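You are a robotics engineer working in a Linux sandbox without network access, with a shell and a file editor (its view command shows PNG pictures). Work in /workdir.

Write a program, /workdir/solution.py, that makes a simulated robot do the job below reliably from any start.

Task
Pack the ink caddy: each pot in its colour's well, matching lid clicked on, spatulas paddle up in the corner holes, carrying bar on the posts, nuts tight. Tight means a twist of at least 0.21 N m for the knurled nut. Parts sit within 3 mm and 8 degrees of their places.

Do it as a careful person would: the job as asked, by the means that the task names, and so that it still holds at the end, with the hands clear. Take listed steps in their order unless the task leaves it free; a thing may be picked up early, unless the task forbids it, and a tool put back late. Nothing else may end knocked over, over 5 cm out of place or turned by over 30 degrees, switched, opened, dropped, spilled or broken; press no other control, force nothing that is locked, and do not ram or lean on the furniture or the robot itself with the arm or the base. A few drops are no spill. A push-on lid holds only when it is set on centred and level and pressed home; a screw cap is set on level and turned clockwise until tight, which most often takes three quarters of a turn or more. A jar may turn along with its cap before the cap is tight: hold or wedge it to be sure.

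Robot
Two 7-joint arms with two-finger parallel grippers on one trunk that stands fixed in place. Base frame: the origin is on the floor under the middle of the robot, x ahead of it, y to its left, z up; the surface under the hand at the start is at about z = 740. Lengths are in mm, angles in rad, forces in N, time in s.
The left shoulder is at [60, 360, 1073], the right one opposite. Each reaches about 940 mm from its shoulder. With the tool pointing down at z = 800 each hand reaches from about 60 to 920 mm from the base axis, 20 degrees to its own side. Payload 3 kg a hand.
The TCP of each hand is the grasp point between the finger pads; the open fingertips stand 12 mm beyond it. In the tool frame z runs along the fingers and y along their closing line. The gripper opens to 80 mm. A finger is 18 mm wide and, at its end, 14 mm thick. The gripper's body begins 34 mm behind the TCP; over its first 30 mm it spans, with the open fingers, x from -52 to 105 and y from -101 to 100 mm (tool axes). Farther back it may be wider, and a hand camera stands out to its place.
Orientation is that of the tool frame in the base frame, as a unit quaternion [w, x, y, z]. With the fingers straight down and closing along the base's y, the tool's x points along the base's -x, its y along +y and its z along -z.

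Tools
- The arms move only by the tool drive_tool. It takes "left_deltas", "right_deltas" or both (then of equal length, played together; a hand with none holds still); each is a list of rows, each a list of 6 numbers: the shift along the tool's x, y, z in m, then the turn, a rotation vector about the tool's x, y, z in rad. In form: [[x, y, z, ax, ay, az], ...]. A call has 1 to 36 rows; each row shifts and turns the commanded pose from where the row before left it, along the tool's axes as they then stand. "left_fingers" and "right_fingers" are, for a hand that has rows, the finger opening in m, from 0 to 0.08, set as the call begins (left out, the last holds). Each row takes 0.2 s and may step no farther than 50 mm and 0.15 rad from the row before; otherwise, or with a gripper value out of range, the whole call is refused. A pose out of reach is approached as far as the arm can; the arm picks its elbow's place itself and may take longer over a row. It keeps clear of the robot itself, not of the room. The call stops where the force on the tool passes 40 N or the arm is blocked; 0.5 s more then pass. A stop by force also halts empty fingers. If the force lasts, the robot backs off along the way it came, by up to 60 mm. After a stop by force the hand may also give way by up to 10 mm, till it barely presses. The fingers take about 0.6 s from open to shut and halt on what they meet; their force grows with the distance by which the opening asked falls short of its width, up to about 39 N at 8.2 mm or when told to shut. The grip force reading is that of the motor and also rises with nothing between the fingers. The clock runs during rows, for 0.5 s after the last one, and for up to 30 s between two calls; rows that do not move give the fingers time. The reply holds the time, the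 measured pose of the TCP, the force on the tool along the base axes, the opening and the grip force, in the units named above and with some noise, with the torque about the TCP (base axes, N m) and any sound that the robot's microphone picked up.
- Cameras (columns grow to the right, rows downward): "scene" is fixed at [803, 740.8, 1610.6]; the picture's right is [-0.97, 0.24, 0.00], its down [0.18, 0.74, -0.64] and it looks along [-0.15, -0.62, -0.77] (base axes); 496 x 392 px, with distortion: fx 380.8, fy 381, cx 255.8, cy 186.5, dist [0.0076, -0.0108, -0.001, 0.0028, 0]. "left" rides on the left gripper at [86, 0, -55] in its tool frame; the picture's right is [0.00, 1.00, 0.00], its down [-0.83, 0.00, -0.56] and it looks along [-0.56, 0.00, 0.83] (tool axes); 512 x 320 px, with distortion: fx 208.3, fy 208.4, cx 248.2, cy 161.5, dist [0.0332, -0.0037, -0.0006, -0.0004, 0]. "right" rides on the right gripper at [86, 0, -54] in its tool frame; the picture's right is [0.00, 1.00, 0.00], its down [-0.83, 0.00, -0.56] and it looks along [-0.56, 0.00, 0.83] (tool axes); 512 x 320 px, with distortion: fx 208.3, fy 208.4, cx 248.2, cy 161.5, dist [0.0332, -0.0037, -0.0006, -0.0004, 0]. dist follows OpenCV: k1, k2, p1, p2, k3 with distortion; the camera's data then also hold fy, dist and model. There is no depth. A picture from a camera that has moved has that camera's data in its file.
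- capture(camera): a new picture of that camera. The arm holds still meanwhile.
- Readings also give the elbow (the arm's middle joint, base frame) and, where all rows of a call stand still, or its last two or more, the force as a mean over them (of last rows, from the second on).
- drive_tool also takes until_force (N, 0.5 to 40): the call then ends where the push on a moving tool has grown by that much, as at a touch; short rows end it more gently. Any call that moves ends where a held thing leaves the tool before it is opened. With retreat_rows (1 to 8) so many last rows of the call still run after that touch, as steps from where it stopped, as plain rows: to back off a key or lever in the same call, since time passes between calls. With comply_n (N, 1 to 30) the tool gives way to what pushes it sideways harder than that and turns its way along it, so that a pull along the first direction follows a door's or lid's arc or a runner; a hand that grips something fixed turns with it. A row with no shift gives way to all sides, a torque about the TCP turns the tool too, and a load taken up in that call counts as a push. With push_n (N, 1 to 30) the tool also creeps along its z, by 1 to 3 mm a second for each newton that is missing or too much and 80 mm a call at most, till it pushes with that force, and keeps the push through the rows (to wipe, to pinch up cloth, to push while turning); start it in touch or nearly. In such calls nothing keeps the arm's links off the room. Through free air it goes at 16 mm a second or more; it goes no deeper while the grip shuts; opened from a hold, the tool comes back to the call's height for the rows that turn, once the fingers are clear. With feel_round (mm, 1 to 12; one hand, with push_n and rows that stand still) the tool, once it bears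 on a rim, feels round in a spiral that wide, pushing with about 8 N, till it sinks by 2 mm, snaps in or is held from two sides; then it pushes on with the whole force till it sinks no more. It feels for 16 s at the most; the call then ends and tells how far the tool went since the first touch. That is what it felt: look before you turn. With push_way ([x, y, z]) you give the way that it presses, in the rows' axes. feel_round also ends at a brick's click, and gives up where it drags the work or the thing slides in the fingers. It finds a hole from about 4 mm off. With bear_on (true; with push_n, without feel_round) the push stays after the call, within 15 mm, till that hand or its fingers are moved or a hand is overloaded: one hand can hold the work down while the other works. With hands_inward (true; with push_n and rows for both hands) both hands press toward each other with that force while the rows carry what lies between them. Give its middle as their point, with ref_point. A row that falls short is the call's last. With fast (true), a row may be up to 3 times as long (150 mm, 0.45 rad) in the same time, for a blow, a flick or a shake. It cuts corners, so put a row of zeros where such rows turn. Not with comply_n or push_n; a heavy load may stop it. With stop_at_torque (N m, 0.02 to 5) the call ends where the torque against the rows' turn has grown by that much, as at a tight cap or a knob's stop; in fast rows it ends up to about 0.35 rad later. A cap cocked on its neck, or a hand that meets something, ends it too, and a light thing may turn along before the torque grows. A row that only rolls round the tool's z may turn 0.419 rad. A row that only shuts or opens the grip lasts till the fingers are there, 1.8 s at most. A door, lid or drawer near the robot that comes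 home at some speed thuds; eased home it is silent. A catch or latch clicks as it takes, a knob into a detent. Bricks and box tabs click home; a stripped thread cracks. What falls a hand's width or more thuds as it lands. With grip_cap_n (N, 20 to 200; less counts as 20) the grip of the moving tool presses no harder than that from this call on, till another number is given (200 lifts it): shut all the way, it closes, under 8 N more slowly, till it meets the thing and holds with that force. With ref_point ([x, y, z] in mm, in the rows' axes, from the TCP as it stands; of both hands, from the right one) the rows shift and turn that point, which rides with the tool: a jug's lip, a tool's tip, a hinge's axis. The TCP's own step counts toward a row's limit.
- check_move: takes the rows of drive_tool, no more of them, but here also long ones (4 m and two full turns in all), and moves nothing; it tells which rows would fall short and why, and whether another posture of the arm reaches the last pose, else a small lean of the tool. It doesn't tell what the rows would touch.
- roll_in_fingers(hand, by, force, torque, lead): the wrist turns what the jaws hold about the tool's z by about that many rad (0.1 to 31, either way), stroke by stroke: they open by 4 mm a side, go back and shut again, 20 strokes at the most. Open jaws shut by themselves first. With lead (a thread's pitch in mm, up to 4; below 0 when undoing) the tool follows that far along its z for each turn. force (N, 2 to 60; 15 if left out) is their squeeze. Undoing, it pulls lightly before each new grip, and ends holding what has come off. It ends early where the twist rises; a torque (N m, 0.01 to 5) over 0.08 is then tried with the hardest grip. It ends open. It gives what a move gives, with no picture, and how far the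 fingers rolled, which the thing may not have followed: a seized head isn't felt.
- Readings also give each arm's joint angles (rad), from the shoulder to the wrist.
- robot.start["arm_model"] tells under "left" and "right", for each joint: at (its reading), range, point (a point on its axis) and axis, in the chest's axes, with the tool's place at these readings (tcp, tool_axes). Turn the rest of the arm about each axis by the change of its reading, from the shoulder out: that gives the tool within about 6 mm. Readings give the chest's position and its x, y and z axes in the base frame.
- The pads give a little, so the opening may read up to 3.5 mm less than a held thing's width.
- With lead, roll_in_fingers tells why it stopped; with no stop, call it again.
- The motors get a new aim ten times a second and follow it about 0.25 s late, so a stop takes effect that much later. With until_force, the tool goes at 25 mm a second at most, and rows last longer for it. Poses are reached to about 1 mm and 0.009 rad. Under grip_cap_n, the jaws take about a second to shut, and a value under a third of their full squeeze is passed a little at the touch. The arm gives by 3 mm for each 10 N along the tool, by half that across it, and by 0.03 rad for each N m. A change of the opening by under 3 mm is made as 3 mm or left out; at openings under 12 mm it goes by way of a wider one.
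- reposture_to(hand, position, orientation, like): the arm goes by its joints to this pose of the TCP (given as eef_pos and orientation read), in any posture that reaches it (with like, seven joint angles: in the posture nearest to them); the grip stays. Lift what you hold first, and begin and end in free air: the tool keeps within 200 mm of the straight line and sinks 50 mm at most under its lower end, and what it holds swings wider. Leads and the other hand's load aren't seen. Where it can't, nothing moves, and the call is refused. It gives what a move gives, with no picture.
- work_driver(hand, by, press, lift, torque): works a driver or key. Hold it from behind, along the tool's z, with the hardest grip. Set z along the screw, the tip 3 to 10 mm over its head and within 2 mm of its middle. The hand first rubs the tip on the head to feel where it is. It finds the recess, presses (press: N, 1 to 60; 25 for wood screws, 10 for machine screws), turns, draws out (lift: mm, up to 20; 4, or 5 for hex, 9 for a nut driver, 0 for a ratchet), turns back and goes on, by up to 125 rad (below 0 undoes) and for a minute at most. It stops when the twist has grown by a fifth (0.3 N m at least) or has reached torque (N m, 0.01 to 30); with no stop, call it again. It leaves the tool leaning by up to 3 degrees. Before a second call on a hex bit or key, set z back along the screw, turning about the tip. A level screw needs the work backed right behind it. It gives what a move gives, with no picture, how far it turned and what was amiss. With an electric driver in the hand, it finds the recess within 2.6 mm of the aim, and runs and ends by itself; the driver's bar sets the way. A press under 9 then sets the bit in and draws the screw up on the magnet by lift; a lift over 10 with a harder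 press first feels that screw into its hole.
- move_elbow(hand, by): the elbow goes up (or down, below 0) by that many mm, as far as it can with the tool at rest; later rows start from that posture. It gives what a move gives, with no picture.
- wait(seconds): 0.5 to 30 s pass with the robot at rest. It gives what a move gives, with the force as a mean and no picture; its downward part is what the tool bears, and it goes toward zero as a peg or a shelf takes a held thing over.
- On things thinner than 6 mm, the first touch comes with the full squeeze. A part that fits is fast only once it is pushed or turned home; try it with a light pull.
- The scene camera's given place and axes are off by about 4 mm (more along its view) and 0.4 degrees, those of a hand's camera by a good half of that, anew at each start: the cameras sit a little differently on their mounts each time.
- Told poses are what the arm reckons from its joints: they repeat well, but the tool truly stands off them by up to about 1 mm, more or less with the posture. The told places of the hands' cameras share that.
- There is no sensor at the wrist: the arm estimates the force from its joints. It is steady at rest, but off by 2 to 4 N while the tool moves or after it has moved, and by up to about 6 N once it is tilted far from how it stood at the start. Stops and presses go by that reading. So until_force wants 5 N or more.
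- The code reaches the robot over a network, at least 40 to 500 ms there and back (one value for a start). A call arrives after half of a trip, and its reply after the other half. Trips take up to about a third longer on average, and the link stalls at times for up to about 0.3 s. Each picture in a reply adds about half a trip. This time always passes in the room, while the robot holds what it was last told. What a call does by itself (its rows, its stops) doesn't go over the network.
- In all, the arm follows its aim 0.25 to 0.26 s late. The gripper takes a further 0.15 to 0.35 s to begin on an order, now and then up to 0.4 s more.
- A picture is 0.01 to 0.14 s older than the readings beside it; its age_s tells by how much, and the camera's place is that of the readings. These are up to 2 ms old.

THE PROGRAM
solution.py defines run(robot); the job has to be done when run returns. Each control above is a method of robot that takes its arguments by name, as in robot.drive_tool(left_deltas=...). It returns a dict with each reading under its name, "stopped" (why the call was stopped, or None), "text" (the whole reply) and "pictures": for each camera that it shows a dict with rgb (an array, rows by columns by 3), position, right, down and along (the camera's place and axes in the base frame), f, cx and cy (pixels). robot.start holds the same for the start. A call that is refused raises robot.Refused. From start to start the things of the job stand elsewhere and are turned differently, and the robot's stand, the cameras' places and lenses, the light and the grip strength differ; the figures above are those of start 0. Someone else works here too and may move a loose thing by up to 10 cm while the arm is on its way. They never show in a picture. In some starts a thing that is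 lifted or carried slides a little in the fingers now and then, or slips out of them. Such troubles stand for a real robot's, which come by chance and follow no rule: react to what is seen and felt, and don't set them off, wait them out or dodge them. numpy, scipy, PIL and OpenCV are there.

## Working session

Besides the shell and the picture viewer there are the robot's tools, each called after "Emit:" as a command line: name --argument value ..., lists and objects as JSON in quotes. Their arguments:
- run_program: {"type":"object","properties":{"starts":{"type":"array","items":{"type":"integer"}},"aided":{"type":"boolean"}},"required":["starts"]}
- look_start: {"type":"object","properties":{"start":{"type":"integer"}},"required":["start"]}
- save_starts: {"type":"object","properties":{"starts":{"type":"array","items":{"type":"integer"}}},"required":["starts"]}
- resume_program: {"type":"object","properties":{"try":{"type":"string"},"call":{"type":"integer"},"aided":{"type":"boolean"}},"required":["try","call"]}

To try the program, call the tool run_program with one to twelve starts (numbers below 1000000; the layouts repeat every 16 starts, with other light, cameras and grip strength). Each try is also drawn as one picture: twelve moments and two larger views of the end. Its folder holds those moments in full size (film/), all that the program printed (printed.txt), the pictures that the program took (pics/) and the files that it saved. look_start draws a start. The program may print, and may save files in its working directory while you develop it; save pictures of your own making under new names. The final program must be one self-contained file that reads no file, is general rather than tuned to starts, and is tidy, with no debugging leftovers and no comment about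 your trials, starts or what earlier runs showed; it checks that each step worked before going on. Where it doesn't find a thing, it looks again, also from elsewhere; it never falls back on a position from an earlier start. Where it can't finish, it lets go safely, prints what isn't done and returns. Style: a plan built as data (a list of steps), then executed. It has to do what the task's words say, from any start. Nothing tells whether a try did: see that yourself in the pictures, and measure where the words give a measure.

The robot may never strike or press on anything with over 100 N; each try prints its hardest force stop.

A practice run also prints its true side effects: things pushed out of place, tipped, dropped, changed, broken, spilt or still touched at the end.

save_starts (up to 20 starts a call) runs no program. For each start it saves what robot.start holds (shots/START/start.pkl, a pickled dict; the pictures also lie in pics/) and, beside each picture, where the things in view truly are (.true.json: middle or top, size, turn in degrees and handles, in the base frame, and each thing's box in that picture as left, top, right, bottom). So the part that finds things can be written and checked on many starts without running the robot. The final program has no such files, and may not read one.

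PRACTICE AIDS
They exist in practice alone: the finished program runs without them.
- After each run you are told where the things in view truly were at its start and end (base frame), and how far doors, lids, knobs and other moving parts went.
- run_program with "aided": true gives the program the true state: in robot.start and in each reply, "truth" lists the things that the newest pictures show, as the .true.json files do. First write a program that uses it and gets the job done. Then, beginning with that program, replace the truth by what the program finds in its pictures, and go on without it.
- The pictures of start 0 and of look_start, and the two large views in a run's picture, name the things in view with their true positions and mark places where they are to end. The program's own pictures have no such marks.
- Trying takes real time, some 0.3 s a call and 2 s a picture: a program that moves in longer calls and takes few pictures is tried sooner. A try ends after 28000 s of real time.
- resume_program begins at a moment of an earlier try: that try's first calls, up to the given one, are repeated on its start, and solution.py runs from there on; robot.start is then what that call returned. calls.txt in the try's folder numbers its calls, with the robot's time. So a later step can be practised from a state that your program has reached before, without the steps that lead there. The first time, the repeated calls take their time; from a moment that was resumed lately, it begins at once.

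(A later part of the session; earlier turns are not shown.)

```bash
cd /workdir; cat src/c_sight.py
```

```text
# ---------------------------------------------------------------- the things and where they are

# A hold's middle is given with the thing turned by one of the yaws, so that x leads away from the
# camera and y is the closing line; the TCP stays above that middle by the lift, and the hand may
# roll about x by one of the rolls. Yaws, rolls and tilts are in degrees.
Hold = namedtuple("Hold", "cost middle yaws width lift rolls", defaults=[(0,)])
# sure: the support from which a fit counts; tilts: how it may be tilted when it is put aside.
Kind = namedtuple("Kind", "name shape holds round sure tilts", defaults=[(0, 8, 16, 30, 90, 95, 180)])
ALL_ROUND = range(0, 360, 10)
POTS = Kind("pot", POT, (Hold(0, (0, 0, 41), ALL_ROUND, 48, 0),), True, 0.36)
LIDS = Kind("lid", LID, (Hold(0, (0, 0, 6.5), ALL_ROUND, 54, 8),), True, 0.42, (0, 16, 30, 45, 60, 90, 180))
NUTS = Kind("nut", NUT, (Hold(0, (0, 0, 10.5), ALL_ROUND, 29, 4.5),), True, 0.38)
SPATULAS = Kind("spatula", SPATULA, (
    *(Hold(0, (0, 0, 97), (yaw,), 18, 5) for yaw in (0, 180)),
    *(Hold(cost, (0, 0, z), ALL_ROUND, 12, 6) for cost, z in ((15, 62), (25, 40), (35, 14)))),
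    False, 0.28, (90,))
BARS = Kind("carrying bar", BAR, tuple(
    Hold(abs(x + 62) / 4, (x, 0, 5.5), (yaw,), *across)
    for x in (-62, -78, -124, -140, 0) for yaw in (90, 270)
    for across in ((24, 8.9, (0, 9, -9, 14, -14, 17, -17, 20, -20)), (11, 8, (90, -90)))),
    False, 0.45, (0, 7, 14, 20, 60))
COLOURS = {"red": (155, 45, 42), "yellow": (170, 135, 22), "blue": (50, 72, 130),
           "green": (42, 100, 54), "black": (38, 36, 35), "pink": (165, 85, 115)}
OCHRE = (165, 122, 55)  # wood and brass
PAINT = {POTS: [Shape().ring(14, 49), Shape().ring(24, 28, face=0, wall=True)],
         LIDS: [Shape().ring(16, 13), Shape().ring(16, 6, face=-1)],
         NUTS: [Shape().ring(10, 16), Shape().ring(6.5, 0, face=-1), Shape().ring(14.8, 10, face=0, wall=True)],
         SPATULAS: [Shape().ring(6, z, face=0, wall=True) for z in (20, 38, 56)]}
WELL_PAINT = [Shape().ring(28.2, DECK)]
CELL = 4.0


def tumbles(yaw_step, tilt_step, bases=((0, 0, 0),), tilts=180):
    """Rows of turns, each of which tips a thing over step by step in one direction."""
    return [[upright(0, 0, 0, yaw * DEG) @ pose(turn=(0, tilt * DEG, 0)) @ pose(turn=np.multiply(base, DEG))
             for tilt in np.arange(-tilts, tilts, tilt_step)]
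            for base in bases for yaw in range(0, 180, yaw_step)]


TUMBLES = {POTS: tumbles(15, 15), LIDS: tumbles(20, 10), NUTS: tumbles(30, 22.5),
           SPATULAS: tumbles(6, 6, [(0, 0, 0), (0, 0, 90)]),
           BARS: tumbles(3, 3, [(0, 0, 90), (-69.3, -69.3, -69.3)], 45)}


class Thing:
    """Something on the table.

    Its pose is None as long as it has to be looked for; haunts are poses that it had or was to have.
    """

    halo = 1.0

    def __init__(self, shape, frame=None, kind=None, colour=None):
        self.shape, self.pose, self.kind, self.colour = shape, frame, kind, colour
        self.packed, self.haunts = False, []

    def __str__(self):
        return " ".join(filter(None, (self.colour, self.kind.name)))

    def lose(self):
        self.haunts.append(self.pose)
        self.pose, self.packed = None, False

    def adopt(self, fits, least):
        """Takes the pose of the best fit if that has enough support; returns whether it has."""
        best = max(fits, key=lambda found: found.support, default=None)
        if best and best.support > least:
            self.pose = untwisted(best.pose) if self.kind.round else best.pose
        return self.pose is not None

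    def distance(self, points):
        return self.shape.distance(apply(inverse(self.pose), points))


def middle_of(shape, frame):
    points = apply(frame, shape.edges[:, 0])
    return (points.max(axis=0) + points.min(axis=0)) / 2


def lowest(shape, frame):
    return apply(frame, shape.edges[:, 0])[:, 2].min()


def settled(shape, frame, at, floor):
    """The shape, turned as in the frame, with its middle over a place and its foot on a floor."""
    return pose((*(at - middle_of(shape, frame)[:2]), floor - lowest(shape, frame))) @ frame


def untwisted(frame):
    """A round thing's pose without a turn about its own axis, and level if it nearly is."""
    tilt = tilt_of(frame)
    if np.sin(tilt) < 0.08:
        return pose(frame[:3, 3], (0, np.pi * round(tilt / np.pi), 0))
    return upright(*frame[:3, 3], np.arctan2(frame[1, 2], frame[0, 2])) @ pose(turn=(0, tilt, 0))


def unlike(thing, one, other):
    """Whether a thing is turned so differently in two poses that it looks different."""
    axes = slice(2 * thing.kind.round, 3)
    return np.abs((one[:3, axes] * other[:3, axes]).sum(axis=0)).min() < 0.92 or one[:3, 2] @ other[:3, 2] < 0


def nearest_views(views, at, count=4):
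    ends = np.array([at, at + 20 * UP])
    return sorted((view for view in views if view.shows(ends).all()),
                  key=lambda view: norm(view.eye - at))[:count]


def tint(rgb):
    """The hue as a vector that is short for grey, and that gloss changes little."""
    chroma = rgb - np.mean(rgb)
    return chroma / (norm(chroma) + 0.1 * np.mean(rgb) + 4)


def colour_misfit(names, views, frame, paint):
    """How unlike each named colour the painted rings of a thing look."""
    misfits = []
    for ring in paint:
        points = apply(frame, ring.edges[:, 0])
        normals = ring.edges[:, 2:].sum(axis=1) @ frame[:3, :3].T
        samples = []
        for view in nearest_views(views, points.mean(axis=0), 5):
            seen = view.shows(points) & ((normals * unit(view.eye - points)).sum(axis=1) > 0.3)
            if seen.sum() > 2:
                samples.append(np.median(view.sample(view.rgb, view.pixels(points[seen])), axis=0))
        if samples:
            shade = tint(np.median(samples, axis=0))
            misfits.append([norm(shade - tint(np.array(COLOURS.get(name, OCHRE)))) for name in names])
    return np.mean(misfits, axis=0) if misfits else np.ones(len(names))


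def find_caddy(view, middle, half, yaws):
    guess = Chart([view], middle, half, 3).match(CADDY.top(), BOARD_Z, yaws=yaws)[0][0]
    return fit(CADDY, guess, [view], (6, 6, 4, 0.01, 0.01, 0.04), reaches=(6, 4, 3, 2, 1.5, 1.5))


def calibrate(views, caddy):
    """How a hand's camera sits on its mount, and the caddy's pose, from views of the caddy."""
    sights = []
    for view in views:
        found = find_caddy(view, caddy[:2, 3], (200, 200), [yaw_of(caddy)])
        if found.support > 0.4 and apart(found.pose, caddy) < 20:
            points = view.outline(CADDY, found.pose)[0]
            sights.append((view, apply(inverse(found.pose), points), view.pixels(points)))
    if len(sights) < 3:
        raise Trouble("the caddy is not seen from enough sides")

    def poses(x):
        return pose(3 * x[:3], 0.005 * x[3:6]), caddy @ upright(*(x[6:] * (30, 30, 0.3, 0.05)))

    def misses(x):
        mount, frame = poses(x)
        parts = [x]
        for view, points, pixels in sights:
            view.set_mount(mount)
            miss = view.pixels(apply(frame, points)) - pixels
            parts.append(8 * miss.ravel() / np.sqrt(len(points)))
        return np.hstack(parts)

    solution = least_squares(misses, np.zeros(10))
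    if solution.cost > 40:
        raise Trouble("the views of the caddy disagree")
    return poses(solution.x)


class Bench:
    """What is known of the table: the board, the caddy, the fixtures and the loose things."""

    def __init__(self):
        self.board, self.caddy, self.fixtures = Thing(BOARD), Thing(CADDY), []
        self.things = [Thing(kind.shape, None, kind, colour) for kind in (POTS, LIDS) for colour in COLOURS]
        self.things += [Thing(kind.shape, None, kind) for kind in [BARS] + 2 * [NUTS] + 4 * [SPATULAS]]

    def all_of(self, kind):
        return [thing for thing in self.things if thing.kind is kind]

    def missing(self):
        return [thing for thing in self.things if thing.pose is None]

    def around(self, at, radius, but=None):
        """The caddy, fixtures and things that come within about the radius of a place."""
        return [thing for thing in [self.caddy] + self.fixtures + self.things
                if thing is not but and thing.pose is not None
                and thing.distance(np.array([[at[0], at[1], thing.pose[2, 3]]]))[0] < radius]

    def floor_gap(self, points):
        return np.minimum(self.board.distance(points), points[..., 2] - TABLE_Z)

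    def floors(self, at):
        """The heights on which something at this place can stand."""
        outside = (np.abs(apply(inverse(self.board.pose), (*at[:2], 0))[:2]) - BOARD_HALF).max()
        return [z for z, possible in ((BOARD_Z, outside < 8), (TABLE_Z, outside > -8)) if possible]

    def clearance(self, points, but=None):
        """For each set of points, the room to the board's side, to things and to the space under them."""
        flat = points.reshape(-1, 3)
        middle, span = (flat.max(axis=0) + flat.min(axis=0)) / 2, norm(np.ptp(flat, axis=0)[:2]) / 2
        room = np.where(points[..., 2] < BOARD_Z - 3, self.board.distance(points), 20).min(axis=-1, initial=20)
        for thing in self.around(middle, span + 20, but):
            level = np.maximum(points, (-np.inf, -np.inf, lowest(thing.shape, thing.pose) + 5))
            room = np.minimum(room, thing.distance(level).min(axis=-1))
        return room

    def move_caddy(self, frame):
        for thing in self.things:
            if thing.packed:
                thing.pose = frame @ inverse(self.caddy.pose) @ thing.pose
        self.caddy.pose = frame

    def measure_caddy(self, view):
        """Updates the caddy from one picture; returns whether it is seen near where it was."""
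        others = self.around(self.caddy.pose[:3, 3], 260, self.caddy)
        for shifts in (lattice((0, 1), (0, 1), (0, 1)), lattice((15, 2.5), (15, 2.5), (0, 1))):
            guess = upright(*self.caddy.pose[:2, 3], BOARD_Z, yaw_of(self.caddy.pose))
            guess = search(CADDY, [guess], shifts, [view], others)[0]
            found = fit(CADDY, guess, [view], (2, 2, 0.5, 0.001, 0.001, 0.01), others)
            if found.support > 0.4 and found.count > 40:
                self.move_caddy(found.pose)
                return True
        return False

    def trace_caddy(self, views):
        """Searches far and wide for a caddy that has been moved; returns whether it is found."""
        yaws = yaw_of(self.caddy.pose) + np.arange(-44, 45, 2) * DEG
        chart = Chart(views, self.caddy.pose[:2, 3], (300, 340), 3)
        self.move_caddy(chart.match(CADDY.top(), BOARD_Z, yaws=yaws)[0][0])
        return any([self.measure_caddy(view) for view in views])

    def measure(self, thing, guesses, views, span=5.0):
        """The best fit of a thing that rests near one of the guesses."""
        kind, at = thing.kind, middle_of(thing.shape, guesses[0])
        views = nearest_views(views, at)
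        others = self.around(at, 90, thing)
        fits = []
        for guess in search(kind.shape, guesses, lattice((span, 1.25), (span, 1.25), (0, 1)), views, others,
                            count=1 + len(guesses) // 12):
            sway = 0.15 if np.sin(tilt_of(guess)) > 0.1 else 0.004
            leeway = (2, 2, 0.4, sway, sway, {SPATULAS: 0.3, BARS: 0.03}.get(kind, sway))
            foot = guess[:3, 3] if tilt_of(guess) < 0.1 else middle_of(kind.shape, guess)
            fits.append(fit(kind.shape, guess, views, leeway, others, pose(foot)))
        best = max(fits, key=lambda found: found.support)
        return best._replace(pose=untwisted(best.pose)) if kind.round else best

    def candidates(self, kind, chart):
        """Groups of poses, each for one place that may hold a thing of this kind."""
        if kind in (POTS, LIDS, BARS):
            yaws = np.arange(0, 180, 2) * DEG if kind is BARS else [0.0]
            for z in (BOARD_Z, TABLE_Z) + (BOARD_Z + 8,) * (kind is BARS):
                for frame, score in chart.match(kind.shape.top(), z, 14, yaws):
                    if score > 0.45 and (kind is BARS or z in self.floors(frame[:2, 3])):
                        yield [frame]
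            return
        for at in chart.ochre_spots(BOARD_Z + 8, 14, 30):
            if kind is SPATULAS:
                yield [upright(*at, BOARD_Z, yaw * DEG) for yaw in range(0, 180, 30)]
            else:
                turns = [upright(0, 0, 0, yaw * DEG) @ pose(turn=(0, tilt * DEG, 0))
                         for tilt in (0, 25, 45, 90, 180) for yaw in range(0, 360 if tilt % 180 else 1, 30)]
                yield [settled(NUT, turn, at, z) for z in self.floors(at) for turn in turns]

    def relief(self, spots, but=None):
        """The heights of the table, or of what is known to stand on it, at places in a list."""
        heights = np.full(len(spots), TABLE_Z)
        for thing in [self.board] + self.around(spots.mean(axis=0), np.inf, but):
            corners = apply(thing.pose, thing.shape.corners())
            low, high = corners.min(axis=0), corners.max(axis=0)
            near = ((spots > low) & (spots < high))[:, :2].all(axis=1)
            levels = np.arange(high[2], low[2], -2)
            inside = thing.distance(spots[near, None] * (1, 1, 0) + levels[:, None] * UP) < 0.5
            heights[near] = np.maximum(heights[near], (inside * levels).max(axis=1))
        return heights

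    def resting_poses(self, kind, at, half):
        """For each turn of a thing: its pose at the place, and the shifts after which it could rest."""
        corners = kind.shape.edges[:, 0] - middle_of(kind.shape, np.eye(4))
        margin, count = int(norm(corners, axis=1).max() / CELL) + 2, 2 * int(half / CELL) + 1
        far = (margin + count // 2) * CELL
        shifts = lattice((far, CELL), (far, CELL), (0, 1))
        side = count + 2 * margin
        relief = minimum_filter(self.relief(at + shifts).reshape(side, side), 2) - at[2]
        shifts = shifts.reshape(side, side, 3)[margin:-margin, margin:-margin]
        for turns in TUMBLES[kind]:
            heights = np.full((len(turns), count, count), -np.inf)
            for height, turn in zip(heights, turns):
                for x, y, z in apply(turn, corners):
                    row, column = margin + round(y / CELL), margin + round(x / CELL)
                    np.maximum(height, relief[row:row + count, column:column + count] - z, out=height)
            stable = heights <= minimum_filter(heights, (3, 1, 1), mode="wrap")
            for height, turn, where in zip(heights, turns, stable):
                if where.any():
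                    frame = pose(at) @ turn @ pose(-middle_of(kind.shape, np.eye(4)))
                    yield frame, shifts[where] + height[where][:, None] * UP

    def refine(self, thing, guess, views):
        """The fit of a thing near a guess, however it may be tilted."""
        middle = pose(middle_of(thing.shape, np.eye(4)))
        others = self.around(apply(guess, middle[:3, 3]), 160, thing)
        guess = search(thing.shape, [guess], lattice((3, 1.5), (3, 1.5), (4.5, 1.5)), views, others)[0]
        leeway = (2, 2, 2, 0.15, 0.15, 0.4 if thing.kind is SPATULAS else 0.15)
        found = fit(thing.shape, guess, views, leeway, others, guess @ middle, (4, 4, 3, 2, 1.5, 1.5))
        if thing.kind.round:
            flipped = found.pose @ middle @ pose(turn=(np.pi, 0, 0)) @ inverse(middle)
            flipped = fit(thing.shape, flipped, views, leeway, others, flipped @ middle)
            found = max(found, flipped, key=lambda found: (found.support - 0.4) * found.count)
        return found._replace(support=found.support - self.doubt(thing, found.pose, views))

    def doubt(self, thing, frame, views):
        """How much speaks against a pose: no room there, nothing to rest on, the wrong colour."""
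        middle, rim = middle_of(thing.shape, frame), apply(frame, thing.shape.edges[:, 0])
        points = np.vstack([rim, (rim + middle) / 2])
        room = self.floor_gap(points)
        for other in self.around(middle, 160, thing):
            room = np.minimum(room, other.distance(points))
        doubt = 1.5 * (room < -4.5).mean() + 0.02 * np.clip(room.min() - 4, 0, 10)
        if thing.kind in PAINT:
            misfit = colour_misfit([thing.colour], views, frame, PAINT[thing.kind])[0]
            doubt += 2 * max(misfit - (0.45 if thing.colour else 0.22), 0)
        return doubt

    def rummage(self, thing, views, at, half, hints):
        """Fits of a thing that lies anyhow and on anything around a place, the best first."""
        known = [self.board] + self.around(at, half + 130, thing)
        fields = {view: view.strange_edges(known) for view in views}
        ranked, guesses = [], []
        for frame, shifts in self.resting_poses(thing.kind, at, half):
            scores = sweep(thing.shape, frame, shifts, fields)
            ranked += [(scores[i], pose(shifts[i]) @ frame) for i in np.argsort(-scores)[:8]]
        for _, frame in sorted(ranked, key=lambda entry: -entry[0]):
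            middle = middle_of(thing.shape, frame)
            near = [other for other, there in guesses if norm(middle - there) < 12]
            if len(near) * half < 300 and all(unlike(thing, frame, other) for other in near):
                guesses.append((frame, middle))
                if len(guesses) == 30:
                    break
        frames = [frame for frame, _ in guesses]
        frames += [frame for frame in hints if norm((middle_of(thing.shape, frame) - at)[:2]) < half + 20]
        fits = [self.refine(thing, frame, views) for frame in frames]
        return sorted(fits, key=lambda found: -found.support)

    def is_vacant(self, shape, frame):
        at = middle_of(shape, frame)
        return all(thing in self.fixtures and shape is not NUT or thing.distance(at[None])[0] > 6
                   and thing.distance(np.array([[*at[:2], thing.pose[2, 3] + 6]]))[0] > 6
                   for thing in self.around(at, 30))

    def spot(self, kind, chart):
        """Gives the missing things of a kind the poses that the chart shows for them."""
        missing = [thing for thing in self.all_of(kind) if thing.pose is None]
        fits = [self.measure(missing[0], group, chart.views, 7.5)
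                for group in self.candidates(kind, chart) if self.is_vacant(kind.shape, group[0])]
        frames = []
        for found in sorted(fits, key=lambda found: -found.support):
            if found.support > kind.sure and all(apart(found.pose, frame) > 22 for frame in frames):
                frames.append(found.pose)
        frames = frames[:len(missing)]
        costs = np.zeros((len(frames), len(missing)))
        if missing[0].colour:
            for row, frame in zip(costs, frames):
                row += colour_misfit([thing.colour for thing in missing], chart.views, frame, PAINT[kind])
        for row, column in zip(*linear_sum_assignment(costs)):
            if costs[row, column] < 0.6:
                missing[column].pose = frames[row]
                self.note_fixtures(missing[column])

    def note_fixtures(self, thing):
        """Adds the stand that a spatula is found in, or the rests under the bar."""
        frame = upright(*thing.pose[:2, 3], BOARD_Z, yaw_of(thing.pose))
        found = []
        if thing.kind is SPATULAS and tilt_of(thing.pose) < 0.2:
            found = [Thing(STAND, frame)]
        if thing.kind is BARS and abs(thing.pose[2, 3] - BOARD_Z - 8) < 3:
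            found = [Thing(REST, frame @ pose((0, y, 0))) for y in (-96, 96)]
        self.fixtures += [new for new in found if all(apart(new.pose, old.pose) > 8 for old in self.fixtures)]

    def check(self, views, at, radius, but=None):
        """Measures the loose things that these pictures show near a place, or marks them lost."""
        for thing in self.around(at, radius, but):
            if thing.kind and not thing.packed:
                middle = middle_of(thing.shape, thing.pose)
                others = self.around(middle, 90, thing)
                clear = [view for view in views if norm(view.eye - middle) < 380
                         and view.shows(apply(thing.pose, thing.shape.top()[:, 0]), others).mean() > 0.7]
                if clear:
                    found = self.measure(thing, [thing.pose], clear)
                    if found.support > 0.8 * thing.kind.sure:
                        thing.pose = found.pose
                    elif found.count:
                        thing.lose()

    def take_stock(self, views, middle, half):
        chart = Chart(views, middle[:2], half)
        for kind in (POTS, LIDS, BARS, SPATULAS, NUTS):
            if any(thing.kind is kind for thing in self.missing()):
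                self.spot(kind, chart)


class Terrain:
    """The heights all over the table, to find ways on which a load can stay low."""

    def __init__(self, bench, load):
        spots = bench.board.pose[:3, 3] + lattice((150 * CELL, CELL), (210 * CELL, CELL), (0, 1))
        self.heights = bench.relief(spots, load).clip(BOARD_Z).reshape(421, 301).astype(np.float32)
        self.spots = spots[:, :2].reshape(421, 301, 2)

    def spread(self, radius):
        disc = cv2.getStructuringElement(cv2.MORPH_ELLIPSE, (2 * int(radius / CELL) + 1,) * 2)
        return cv2.dilate(self.heights, disc)

    def gaps(self, points):
        """For each set of points, how high it is above what lies under it or close by."""
        ground = View.sample(self.spread(12), (points[..., :2] - self.spots[0, 0]) / CELL, cv2.INTER_NEAREST)
        return (points[..., 2] - ground.clip(BOARD_Z)).min(axis=-1)

    def route(self, start, end, shoulder):
        """A line between two places that leads round high things and stays within reach."""
        spots = self.spots[::3, ::3]
        climb = np.maximum(self.spread(48), self.spread(100) - 70)[::3, ::3] - BOARD_Z
        cost = 1 + 0.1 * climb + (np.abs(norm(spots - shoulder[:2], axis=2) - 540) - 220).clip(0)
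        first, last = (np.unravel_index(norm(spots - at, axis=2).argmin(), cost.shape) for at in (start, end))
        steps = [step for step in product((-1, 0, 1), repeat=2) if any(step)]
        ahead = np.full(cost.shape, np.inf)
        ahead[last] = 0
        for _ in range(sum(cost.shape)):
            ahead = np.min([ahead] + [np.roll(ahead, step, (0, 1)) + norm(step) * cost for step in steps], axis=0)
        cells = [first]
        while cells[-1] != last:
            cells.append(min((tuple(np.add(cells[-1], step)) for step in steps), key=ahead.__getitem__))
        line = uniform_filter1d(np.array([spots[cell] for cell in cells]), 5, axis=0, mode="nearest")
        return np.vstack([start, line[1:-1], end])
```

```bash
cd /workdir; sed -n 1,350p src/d_job.py
```

```text
# ---------------------------------------------------------------- the work

# frame: where a thing is to stand, on the caddy, on a pot or else in the base frame; entry: how far
# above that it begins to engage; turns: the ways it may be turned there, each with its cost;
# coaxial: whether the tool has to be on the thing's axis.
Place = namedtuple("Place", "on frame entry turns coaxial", defaults=[False])
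Grasp = namedtuple("Grasp", "cost arm way tool")
Drag = namedtuple("Drag", "cost arm tool shift")
Step = namedtuple("Step", "stage action thing place")

ANY_WAY = [(0, upright(0, 0, 0, yaw * DEG)) for yaw in range(0, 360, 10)]
LENGTHWISE = ANY_WAY[::18]
LENGTHWISE_FIRST = LENGTHWISE + [(30, turn) for _, turn in ANY_WAY]
LOOK_HEIGHT, HOVER = 65, 12
MOST_LEAN, FLOOR_GAP, HEADROOM = 57 * DEG, 2.2, 15
CONVINCING, LEAN_COST, SQUEEZE_COST = 0.47, 0.4 / DEG, 1000
PROBES = [(0, 0), (0, 0), (2, 0), (-2, 0), (4, 0), (-4, 0), (0, 1.5), (0, -1.5)]
LID_SEAT, NUT_SEAT = 42.5, SHOULDER + 11
NUT_PITCH = 1.25


def loose(width):
    """The opening with which the fingers pass a thing, a spatula's paddle included."""
    return max(width, 17) + 9


def hold_frame(thing, hold):
    return untwisted(thing.pose) if hold.yaws is ALL_ROUND else thing.pose


class Packer:
    """Finds the things and does the steps of the job."""

    def __init__(self, robot):
        self.robot, self.bench = robot, Bench()
        self.arms = [Arm(robot, side) for side in ("right", "left")]
        self.held, self.grip, self.width = None, None, 0
        self.wells = {}

    # ------------------------------------------------------------ looking

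    def use(self, arm):
        for other in self.arms:
            if other is not arm:
                other.park()
        self.arm = arm
        arm.unwind()

    def look_at(self, target, twist, distance):
        self.arm.travel(self.arm.viewpoint(target, twist, distance), within=10, opening=80)
        return self.arm.look()

    def locate_caddy(self):
        """Looks for the caddy in the first pictures, then from above the table."""
        def views():
            yield [View(picture) for picture in self.robot.start["pictures"].values()]
            for arm in self.arms:
                self.use(arm)
                yield [self.look_at(np.array([x, 150 * arm.outward, TABLE_Z]), 45, 350) for x in (480, 720)]

        for group in views():
            found = max((find_caddy(view, (650, 0), (450, 650), np.arange(0, 360, 4) * DEG)
                         for view in group), key=lambda found: found.support * (found.count > 300))
            if found.support > 0.5:
                return upright(*found.pose[:2, 3], BOARD_Z, yaw_of(found.pose))
        raise Trouble("the caddy is not found")

    def calibrate_arm(self):
        """Calibrates the arm's camera on the caddy; returns the pictures that this took."""
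        bench, arm = self.bench, self.arm
        for twists in ((135, 45, -45, -135), (-120, -40, 40, 120)):
            target = bench.caddy.pose[:3, 3] + (0, 30 * arm.outward, DECK)
            views, lenses = [], []
            for twist, distance in zip(twists, (190, 150, 190, 150)):
                views.append(self.look_at(target, twist, distance))
                lenses.append(inverse(arm.tool) @ views[-1].told)
            try:
                arm.mount, bench.caddy.pose = calibrate(views, bench.caddy.pose)
            except Trouble:
                found = find_caddy(views[-2], target[:2], (300, 350), np.arange(0, 360, 4) * DEG)
                bench.caddy.pose = upright(*found.pose[:2, 3], BOARD_Z, yaw_of(found.pose))
                continue
            arm.lens = np.mean(lenses, axis=0)
            for view in views:
                view.set_mount(arm.mount)
            return views
        raise Trouble(f"the {arm.side} camera cannot be calibrated")

    def side_views(self, twists=(-60, 45, 120)):
        """Pictures of the arm's side of the board and of the table in front of it."""
        middle, side = self.bench.caddy.pose[:3, 3], self.arm.outward
        targets = ((0, 320 * side, 20), (0, 320 * side, 20), (-190, 100 * side, 10))
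        return [self.look_at(middle + target, twist, 240) for target, twist in zip(targets, twists)]

    def survey(self):
        bench, views = self.bench, []
        bench.caddy.pose = self.locate_caddy()
        for arm in self.arms:
            self.use(arm)
            views += self.calibrate_arm() + self.side_views()
        middle = bench.caddy.pose[:3, 3]
        guess = Chart(views, middle[:2], (450, 650), 3).match(
            BOARD.top(), TABLE_Z, yaws=np.arange(-30, 31) * DEG)[0][0]
        board = fit(BOARD, guess, views, (5, 5, 0, 0, 0, 0.02), reaches=(6, 4, 2, 2))
        if board.support < 0.3:
            raise Trouble("the board is not found")
        bench.board.pose = board.pose
        misfits = [colour_misfit(COLOURS, views, bench.caddy.pose @ pose((*well, 0)), WELL_PAINT)
                   for well in WELLS]
        self.wells = {list(COLOURS)[index]: well
                      for well, index in zip(WELLS, linear_sum_assignment(misfits)[1])}
        bench.take_stock(views, middle - (50, 0, 0), (320, 560))
        self.hunt()

    def look_round(self, at, twists, distance):
        """Pictures of a place from those of the given sides that an arm can reach."""
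        self.use(min(self.arms, key=lambda arm: max(norm((at - arm.shoulder)[:2]), 720) + (arm is not self.arm)))
        arm, views = self.arm, []
        for twist in sorted(twists, reverse=bool(arm.twist(arm.tool) * arm.outward > 0)):
            if arm.spare_reach(arm.viewpoint(at, twist, distance)) > -5:
                with suppress(Trouble):
                    views.append(self.look_at(at, twist, distance))
        return views

    def follow_caddy(self):
        """Makes sure of the caddy's place, and searches for it if it has been moved."""
        bench, at = self.bench, self.bench.caddy.pose[:3, 3] + DECK * UP
        views = self.look_round(at, (45,), 200)
        if not any(map(bench.measure_caddy, views)):
            views += self.look_round(at, (-60, 135), 260)
            if not views or not bench.trace_caddy(views):
                raise Impasse("the caddy is not found")

    def follow_up(self, thing, fits):
        """Looks closely at the best two places that rough fits suggest; returns the fits from that."""
        leads, convincing = [], max(CONVINCING, thing.kind.sure + 0.08)
        while fits and fits[0].support > 0.72 * convincing and len(leads) < 2 and thing.pose is None:
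            at, hints = middle_of(thing.shape, fits[0].pose), [found.pose for found in fits[:6]]
            views = self.look_round(at, (-50, 45, 135), max(110, TRAVEL_Z - at[2]))
            leads.append((self.bench.rummage(thing, views, at, 16, hints) if views else fits)[0])
            thing.adopt(leads, convincing)
            fits = [found for found in fits if norm(middle_of(thing.shape, found.pose) - at) > 25]
        return leads

    def hunt(self):
        """Looks for what is missing: where it was last seen, then ever farther from there."""
        bench, visited, leads = self.bench, [], {thing: [] for thing in self.bench.things}
        tiles = list(apply(bench.board.pose, lattice((220, 220), (480, 240), (0, 1))))
        while bench.missing():
            wanted = bench.missing()[0]
            first = middle_of(wanted.shape, (wanted.haunts or [bench.caddy.pose])[-1])
            spots = [spot for spot in [first] + sorted(tiles, key=lambda tile: norm(tile - first))
                     if all(norm((spot - old)[:2]) > 40 for old in visited)]
            if not spots:
                if not wanted.adopt(leads[wanted], wanted.kind.sure):
                    raise Impasse(f"the {wanted} is not found")
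                continue
            at = np.append(spots[0][:2], BOARD_Z + 20)
            visited.append(at)
            views = self.look_round(at, (-100, 0, 100), 220)
            bench.check(views, at, 200)
            for thing in bench.missing() if views else []:
                leads[thing] += self.follow_up(thing, bench.rummage(thing, views, at, 130, thing.haunts[-4:]))

    def measure_grip(self, view):
        """Finds from a picture how the held thing sits in the fingers, and whether it has slid."""
        tool, thing = self.arm.tool, self.held
        others = self.bench.around(tool[:3, 3], 60, thing)
        still = fit(thing.shape, tool @ self.grip, [view], (0.5, 0.3, 0.4, 0.005, 0.008, 0.02), others, tool)
        swung = [tool @ pose(turn=(0, angle * DEG, 0)) @ self.grip for angle in range(-36, 37, 3)]
        shifts = lattice((9, 1), (0, 1), (12, 1)) @ tool[:3, :3].T
        slid = [fit(thing.shape, start, [view], (1, 0.3, 1.5, 0.01, 0.04, 0.02), others, tool)
                for start in search(thing.shape, swung, shifts, [view], others, count=3)]
        best = max([still] + slid, key=lambda found: found.support + 0.1 * (found is still))
        if best.support > thing.kind.sure:
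            self.grip = inverse(tool) @ best.pose

    # ------------------------------------------------------------ choosing how to hold things

    def rate(self, arm, tools, opening, thing, drop=0):
        """What each tool pose costs in lean, turn, reach and room; infinite where it won't do.

        drop says how far the thing may still be above the floor when the fingers touch that.
        """
        costs = np.full(len(tools), np.inf)
        spare = np.array([arm.spare_reach(tool) for tool in tools])
        usable = np.flatnonzero(spare > (-5 if thing is self.held else 0))
        if len(usable):
            hand = hand_points(opening)
            points = np.array([apply(tools[i], hand) for i in usable])
            drawn = points + DRAW * np.array([way_out(tools[i]) for i in usable])[:, None]
            room = self.bench.clearance(np.hstack([points, drawn]), thing)
            gap = (self.bench.floor_gap(points) + drop * (hand[:, 2] > 0)).min(axis=1)
            scrape = (FLOOR_GAP - self.bench.floor_gap(points).min(axis=1)).clip(0)
            twists = np.array([arm.twist(tools[i]) for i in usable]) - arm.twist(arm.tool)
            leans = np.array([lean_of(tools[i]) for i in usable])
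            setbacks = np.array([arm.setbacks_at(tools[i]) for i in usable])
            cost = (LEAN_COST * leans + 0.02 * abs(twists) / DEG + 0.15 * (25 - spare[usable]).clip(0)
                    + 3 * (9 - room).clip(0) + 60 * (2.2 - room).clip(0) + SQUEEZE_COST * (room < 0)
                    + 5 * scrape + 40 * setbacks)
            costs[usable] = np.where((room > -3) & (gap > 0.7), cost, np.inf)
        return costs

    def grasp_tool(self, thing, hold, yaw, lean, roll):
        """The tool's pose for a hold, as much higher as the floor calls for and the pads allow."""
        tool = hold_frame(thing, hold) @ upright(0, 0, 0, yaw * DEG) @ tool_pose(hold.middle, 0, lean * DEG, roll * DEG)
        finger = finger_points(loose(hold.width))
        fingers = apply(tool, np.vstack([finger, finger * (1, -1, 1)]))
        pad_depth = np.abs(way_out(tool) @ tool[:3, :3]) @ (9, 0, 12)
        lifts = np.linspace(hold.lift, max(hold.lift, pad_depth - 2.4), 12)
        gaps = self.bench.floor_gap(fingers + lifts[:, None, None] * way_out(tool)).min(axis=1)
        return backed(tool, lifts[np.minimum(gaps, FLOOR_GAP).argmax()])

    @staticmethod
    def styles(thing):
        """Groups of ways to grip a thing that differ in their yaw only, each with its least cost."""
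        groups = []
        leans = range(-176, 180, 8 if tilt_of(thing.pose) < 0.1 else 4)
        for hold in thing.kind.holds:
            frames = {yaw: hold_frame(thing, hold) @ upright(0, 0, 0, yaw * DEG) for yaw in hold.yaws}
            for lean, roll in product(leans, hold.rolls):
                hand = tool_pose(hold.middle, 0, lean * DEG, roll * DEG)
                slants = {yaw: lean_of(frame @ hand) for yaw, frame in frames.items()}
                ways = [(hold, yaw, lean, roll) for yaw, slant in slants.items() if slant < MOST_LEAN]
                if ways:
                    groups.append((hold.cost + LEAN_COST * min(slants.values()), ways))
        return sorted(groups, key=lambda group: group[0])

    def grasps(self, thing, ways):
        """For each arm that can grip a thing in one of these ways, the best of them."""
        hold, tools = ways[0][0], [self.grasp_tool(thing, *way) for way in ways]
        cramped = thing.distance(np.array([apply(tool, HAND_BODY) for tool in tools])).min(axis=1) < 4
        for arm in [] if cramped.all() else self.arms:
            costs = np.where(cramped, np.inf, self.rate(arm, tools, loose(hold.width), thing))
            best = costs.argmin()
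            yield Grasp(costs[best] + hold.cost + 5 * (arm is not self.arm), arm, ways[best], tools[best])

    @staticmethod
    def grip_from(tool, thing, way):
        """How a thing sits in the fingers once they have shut on it and centred it."""
        hold, yaw = way[:2]
        grip = inverse(tool) @ thing.pose @ upright(0, 0, 0, yaw * DEG * thing.kind.round)
        return pose((0, -apply(grip, hold.middle[2] * UP)[1], 0)) @ grip

    @staticmethod
    def goal(thing, place, turn):
        frame = place.frame if place.on is None else place.on.pose @ place.frame
        if tilt_of(turn) < 0.01:
            return frame @ turn
        return settled(thing.shape, frame @ turn, frame[:2, 3], frame[2, 3])

    def placing(self, arm, thing, grip, width, place):
        """The cost of setting a thing down, and the best turn for that."""
        back = inverse(grip)
        most_lean, drop = (MOST_LEAN + 8 * DEG, 10) if thing is self.held else (MOST_LEAN, 6)
        options = [(extra, turn) for extra, turn in place.turns if lean_of(turn @ back) < most_lean]
        askew = norm(grip[:2, 3]) > 1.7 or max(lean_of(back), tilt_of(thing.pose)) > 3.5 * DEG
        if not options or place.coaxial and askew:
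            return np.inf, None
        extras, turns = zip(*options)
        tools = [self.goal(thing, place, turn) @ back for turn in turns]
        costs = self.rate(arm, tools, loose(width), thing, 0 if place.entry else drop) + extras
        return costs.min(), turns[costs.argmin()]

    def choose(self, thing, places, least):
        """The best grasp under a cost to take a thing to one of the places, and that place; or None."""
        best = None
        for bound, ways in self.styles(thing) if places else []:
            if bound > least:
                break
            for grasp, (rank, place) in product(self.grasps(thing, ways), enumerate(places)):
                cost = grasp.cost + 2 * rank
                if cost < least:
                    grip = self.grip_from(grasp.tool, thing, grasp.way)
                    cost += self.placing(grasp.arm, thing, grip, grasp.way[0].width, place)[0]
                if cost < least:
                    least, best = cost, (grasp, place)
        return best

    def best_way(self, thing, place, limit):
        """A grasp that leads straight to the place, else to a free one."""
        return (self.choose(thing, [place] if place else [], limit)
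                or self.choose(thing, self.free_places(thing), limit))

    def drags(self, thing):
        """Ways to slide a thing, with the shut fingers on top of it, to where it can be gripped."""
        start, places = thing.pose, self.free_places(thing)
        rim = apply(start, thing.shape.edges[:, 0])
        tools = []
        for middle, yaw in sorted({(hold.middle, hold.yaws[0]) for hold in thing.kind.holds}):
            spot = apply(start @ upright(0, 0, 0, yaw * DEG), middle)
            spot[2] = max(rim[norm((rim - spot)[:, :2], axis=1) < 20, 2], default=spot[2] + 6)
            tools += presses(spot)
        costs = {arm: self.rate(arm, tools, 0, thing) for arm in self.arms}
        lengthwise = np.linalg.svd((rim - rim.mean(axis=0)) * (1, 1, 0))[2][0]
        for angle, length in product(range(0, 360, 30), (25, 55)):
            shift = length * apply(upright(0, 0, 0, angle * DEG), lengthwise)
            room = self.bench.clearance(rim + np.linspace(0, 1, 8)[:, None, None] * shift, thing)
            if room.min() > min(room[0], 3) - 2.5:
                thing.pose = pose(shift) @ start
                choice, thing.pose = self.choose(thing, places[:3], 300), start
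                outlook = (choice[0].cost if choice else 300) - 2 * room[-1]
                for arm in self.arms:
                    totals = costs[arm] + self.rate(arm, [pose(shift) @ tool for tool in tools], 0, thing)
                    yield Drag(totals.min() + outlook, arm, tools[totals.argmin()], shift)

    def free_places(self, thing):
        """Roomy places for a thing on the board or just before it, the handiest first."""
        bench, kind, ranked = self.bench, thing.kind, []
        tilts = sorted({way * tilt for tilt in kind.tilts for way in (1, -1)})
        side_up = inverse(untwisted(thing.pose)) @ thing.pose if kind is SPATULAS else np.eye(4)
        turns = [(abs(tilt) * (0.2 if kind is BARS else 1.2), turn @ pose(turn=(0, tilt * DEG, 0)) @ side_up)
                 for tilt in tilts for _, turn in (LENGTHWISE if kind is BARS else ANY_WAY[::2])]
        wanted = 45.0 if kind.round else 100.0
        yaw = wrap(yaw_of(bench.board.pose), np.pi)
        foot = apply(upright(0, 0, 0, yaw), (POT if kind is SPATULAS else kind.shape).edges[:, 0]) * (1, 1, 0)
        shifts = lattice((330, 15), (420, 15), (0, 1))
        spots = apply(upright(*bench.board.pose[:3, 3], yaw), shifts[shifts[:, 0] < BOARD_HALF[0]])
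        spots = spots[[all(norm((spot - arm.shoulder)[:2]) < 780 for arm in self.arms) for spot in spots]]
        points = spots[:, None] + foot[::3]
        outside = (np.abs(apply(inverse(bench.board.pose), points)[..., :2]) - BOARD_HALF).max(axis=-1)
        for z, fits in ((BOARD_Z, outside.max(axis=1) < -8), (TABLE_Z, outside.min(axis=1) > 35)):
            room = np.full(fits.sum(), wanted)
            for other in bench.around(bench.board.pose[:3, 3], 900, thing):
                room = np.minimum(room, other.distance(points[fits] + (BOARD_HEIGHT + 3) * UP).min(axis=1))
            ranked += [(norm(spot[:2] - thing.pose[:2, 3]) + 360 * (1 - free / wanted), upright(*spot[:2], z, yaw))
                       for spot, free in zip(spots[fits], room) if free > wanted / 3]
        frames, tried = [], [pose(middle_of(kind.shape, haunt)) for haunt in thing.haunts[-8:]]
        for _, frame in sorted(ranked, key=lambda entry: entry[0]):
            if len(frames) < 8 and all(apart(frame, other) > 40 for other in frames + tried):
                frames.append(frame)
        stands = [Place(None, stand.pose, STAND_HEIGHT, ANY_WAY) for stand in bench.fixtures
                  if kind is SPATULAS and stand.shape is STAND and bench.around(stand.pose[:3, 3], 20) == [stand]]
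        return stands + [Place(None, frame, 0, turns) for frame in frames]

    # ------------------------------------------------------------ picking and placing

    def approach(self, thing, grasp):
        """Brings a hand over a thing and looks; returns the grasp if all is still as planned."""
        bench, (hold, _, *slant) = self.bench, grasp.way
        self.use(grasp.arm)
        self.arm.travel(backed(grasp.tool, LOOK_HEIGHT), opening=loose(hold.width) + 12)
        view = self.arm.look()
        found = bench.measure(thing, [thing.pose], [view], 7.5)
        if found.support < 0.8 * thing.kind.sure:
            thing.lose()
            return None
```

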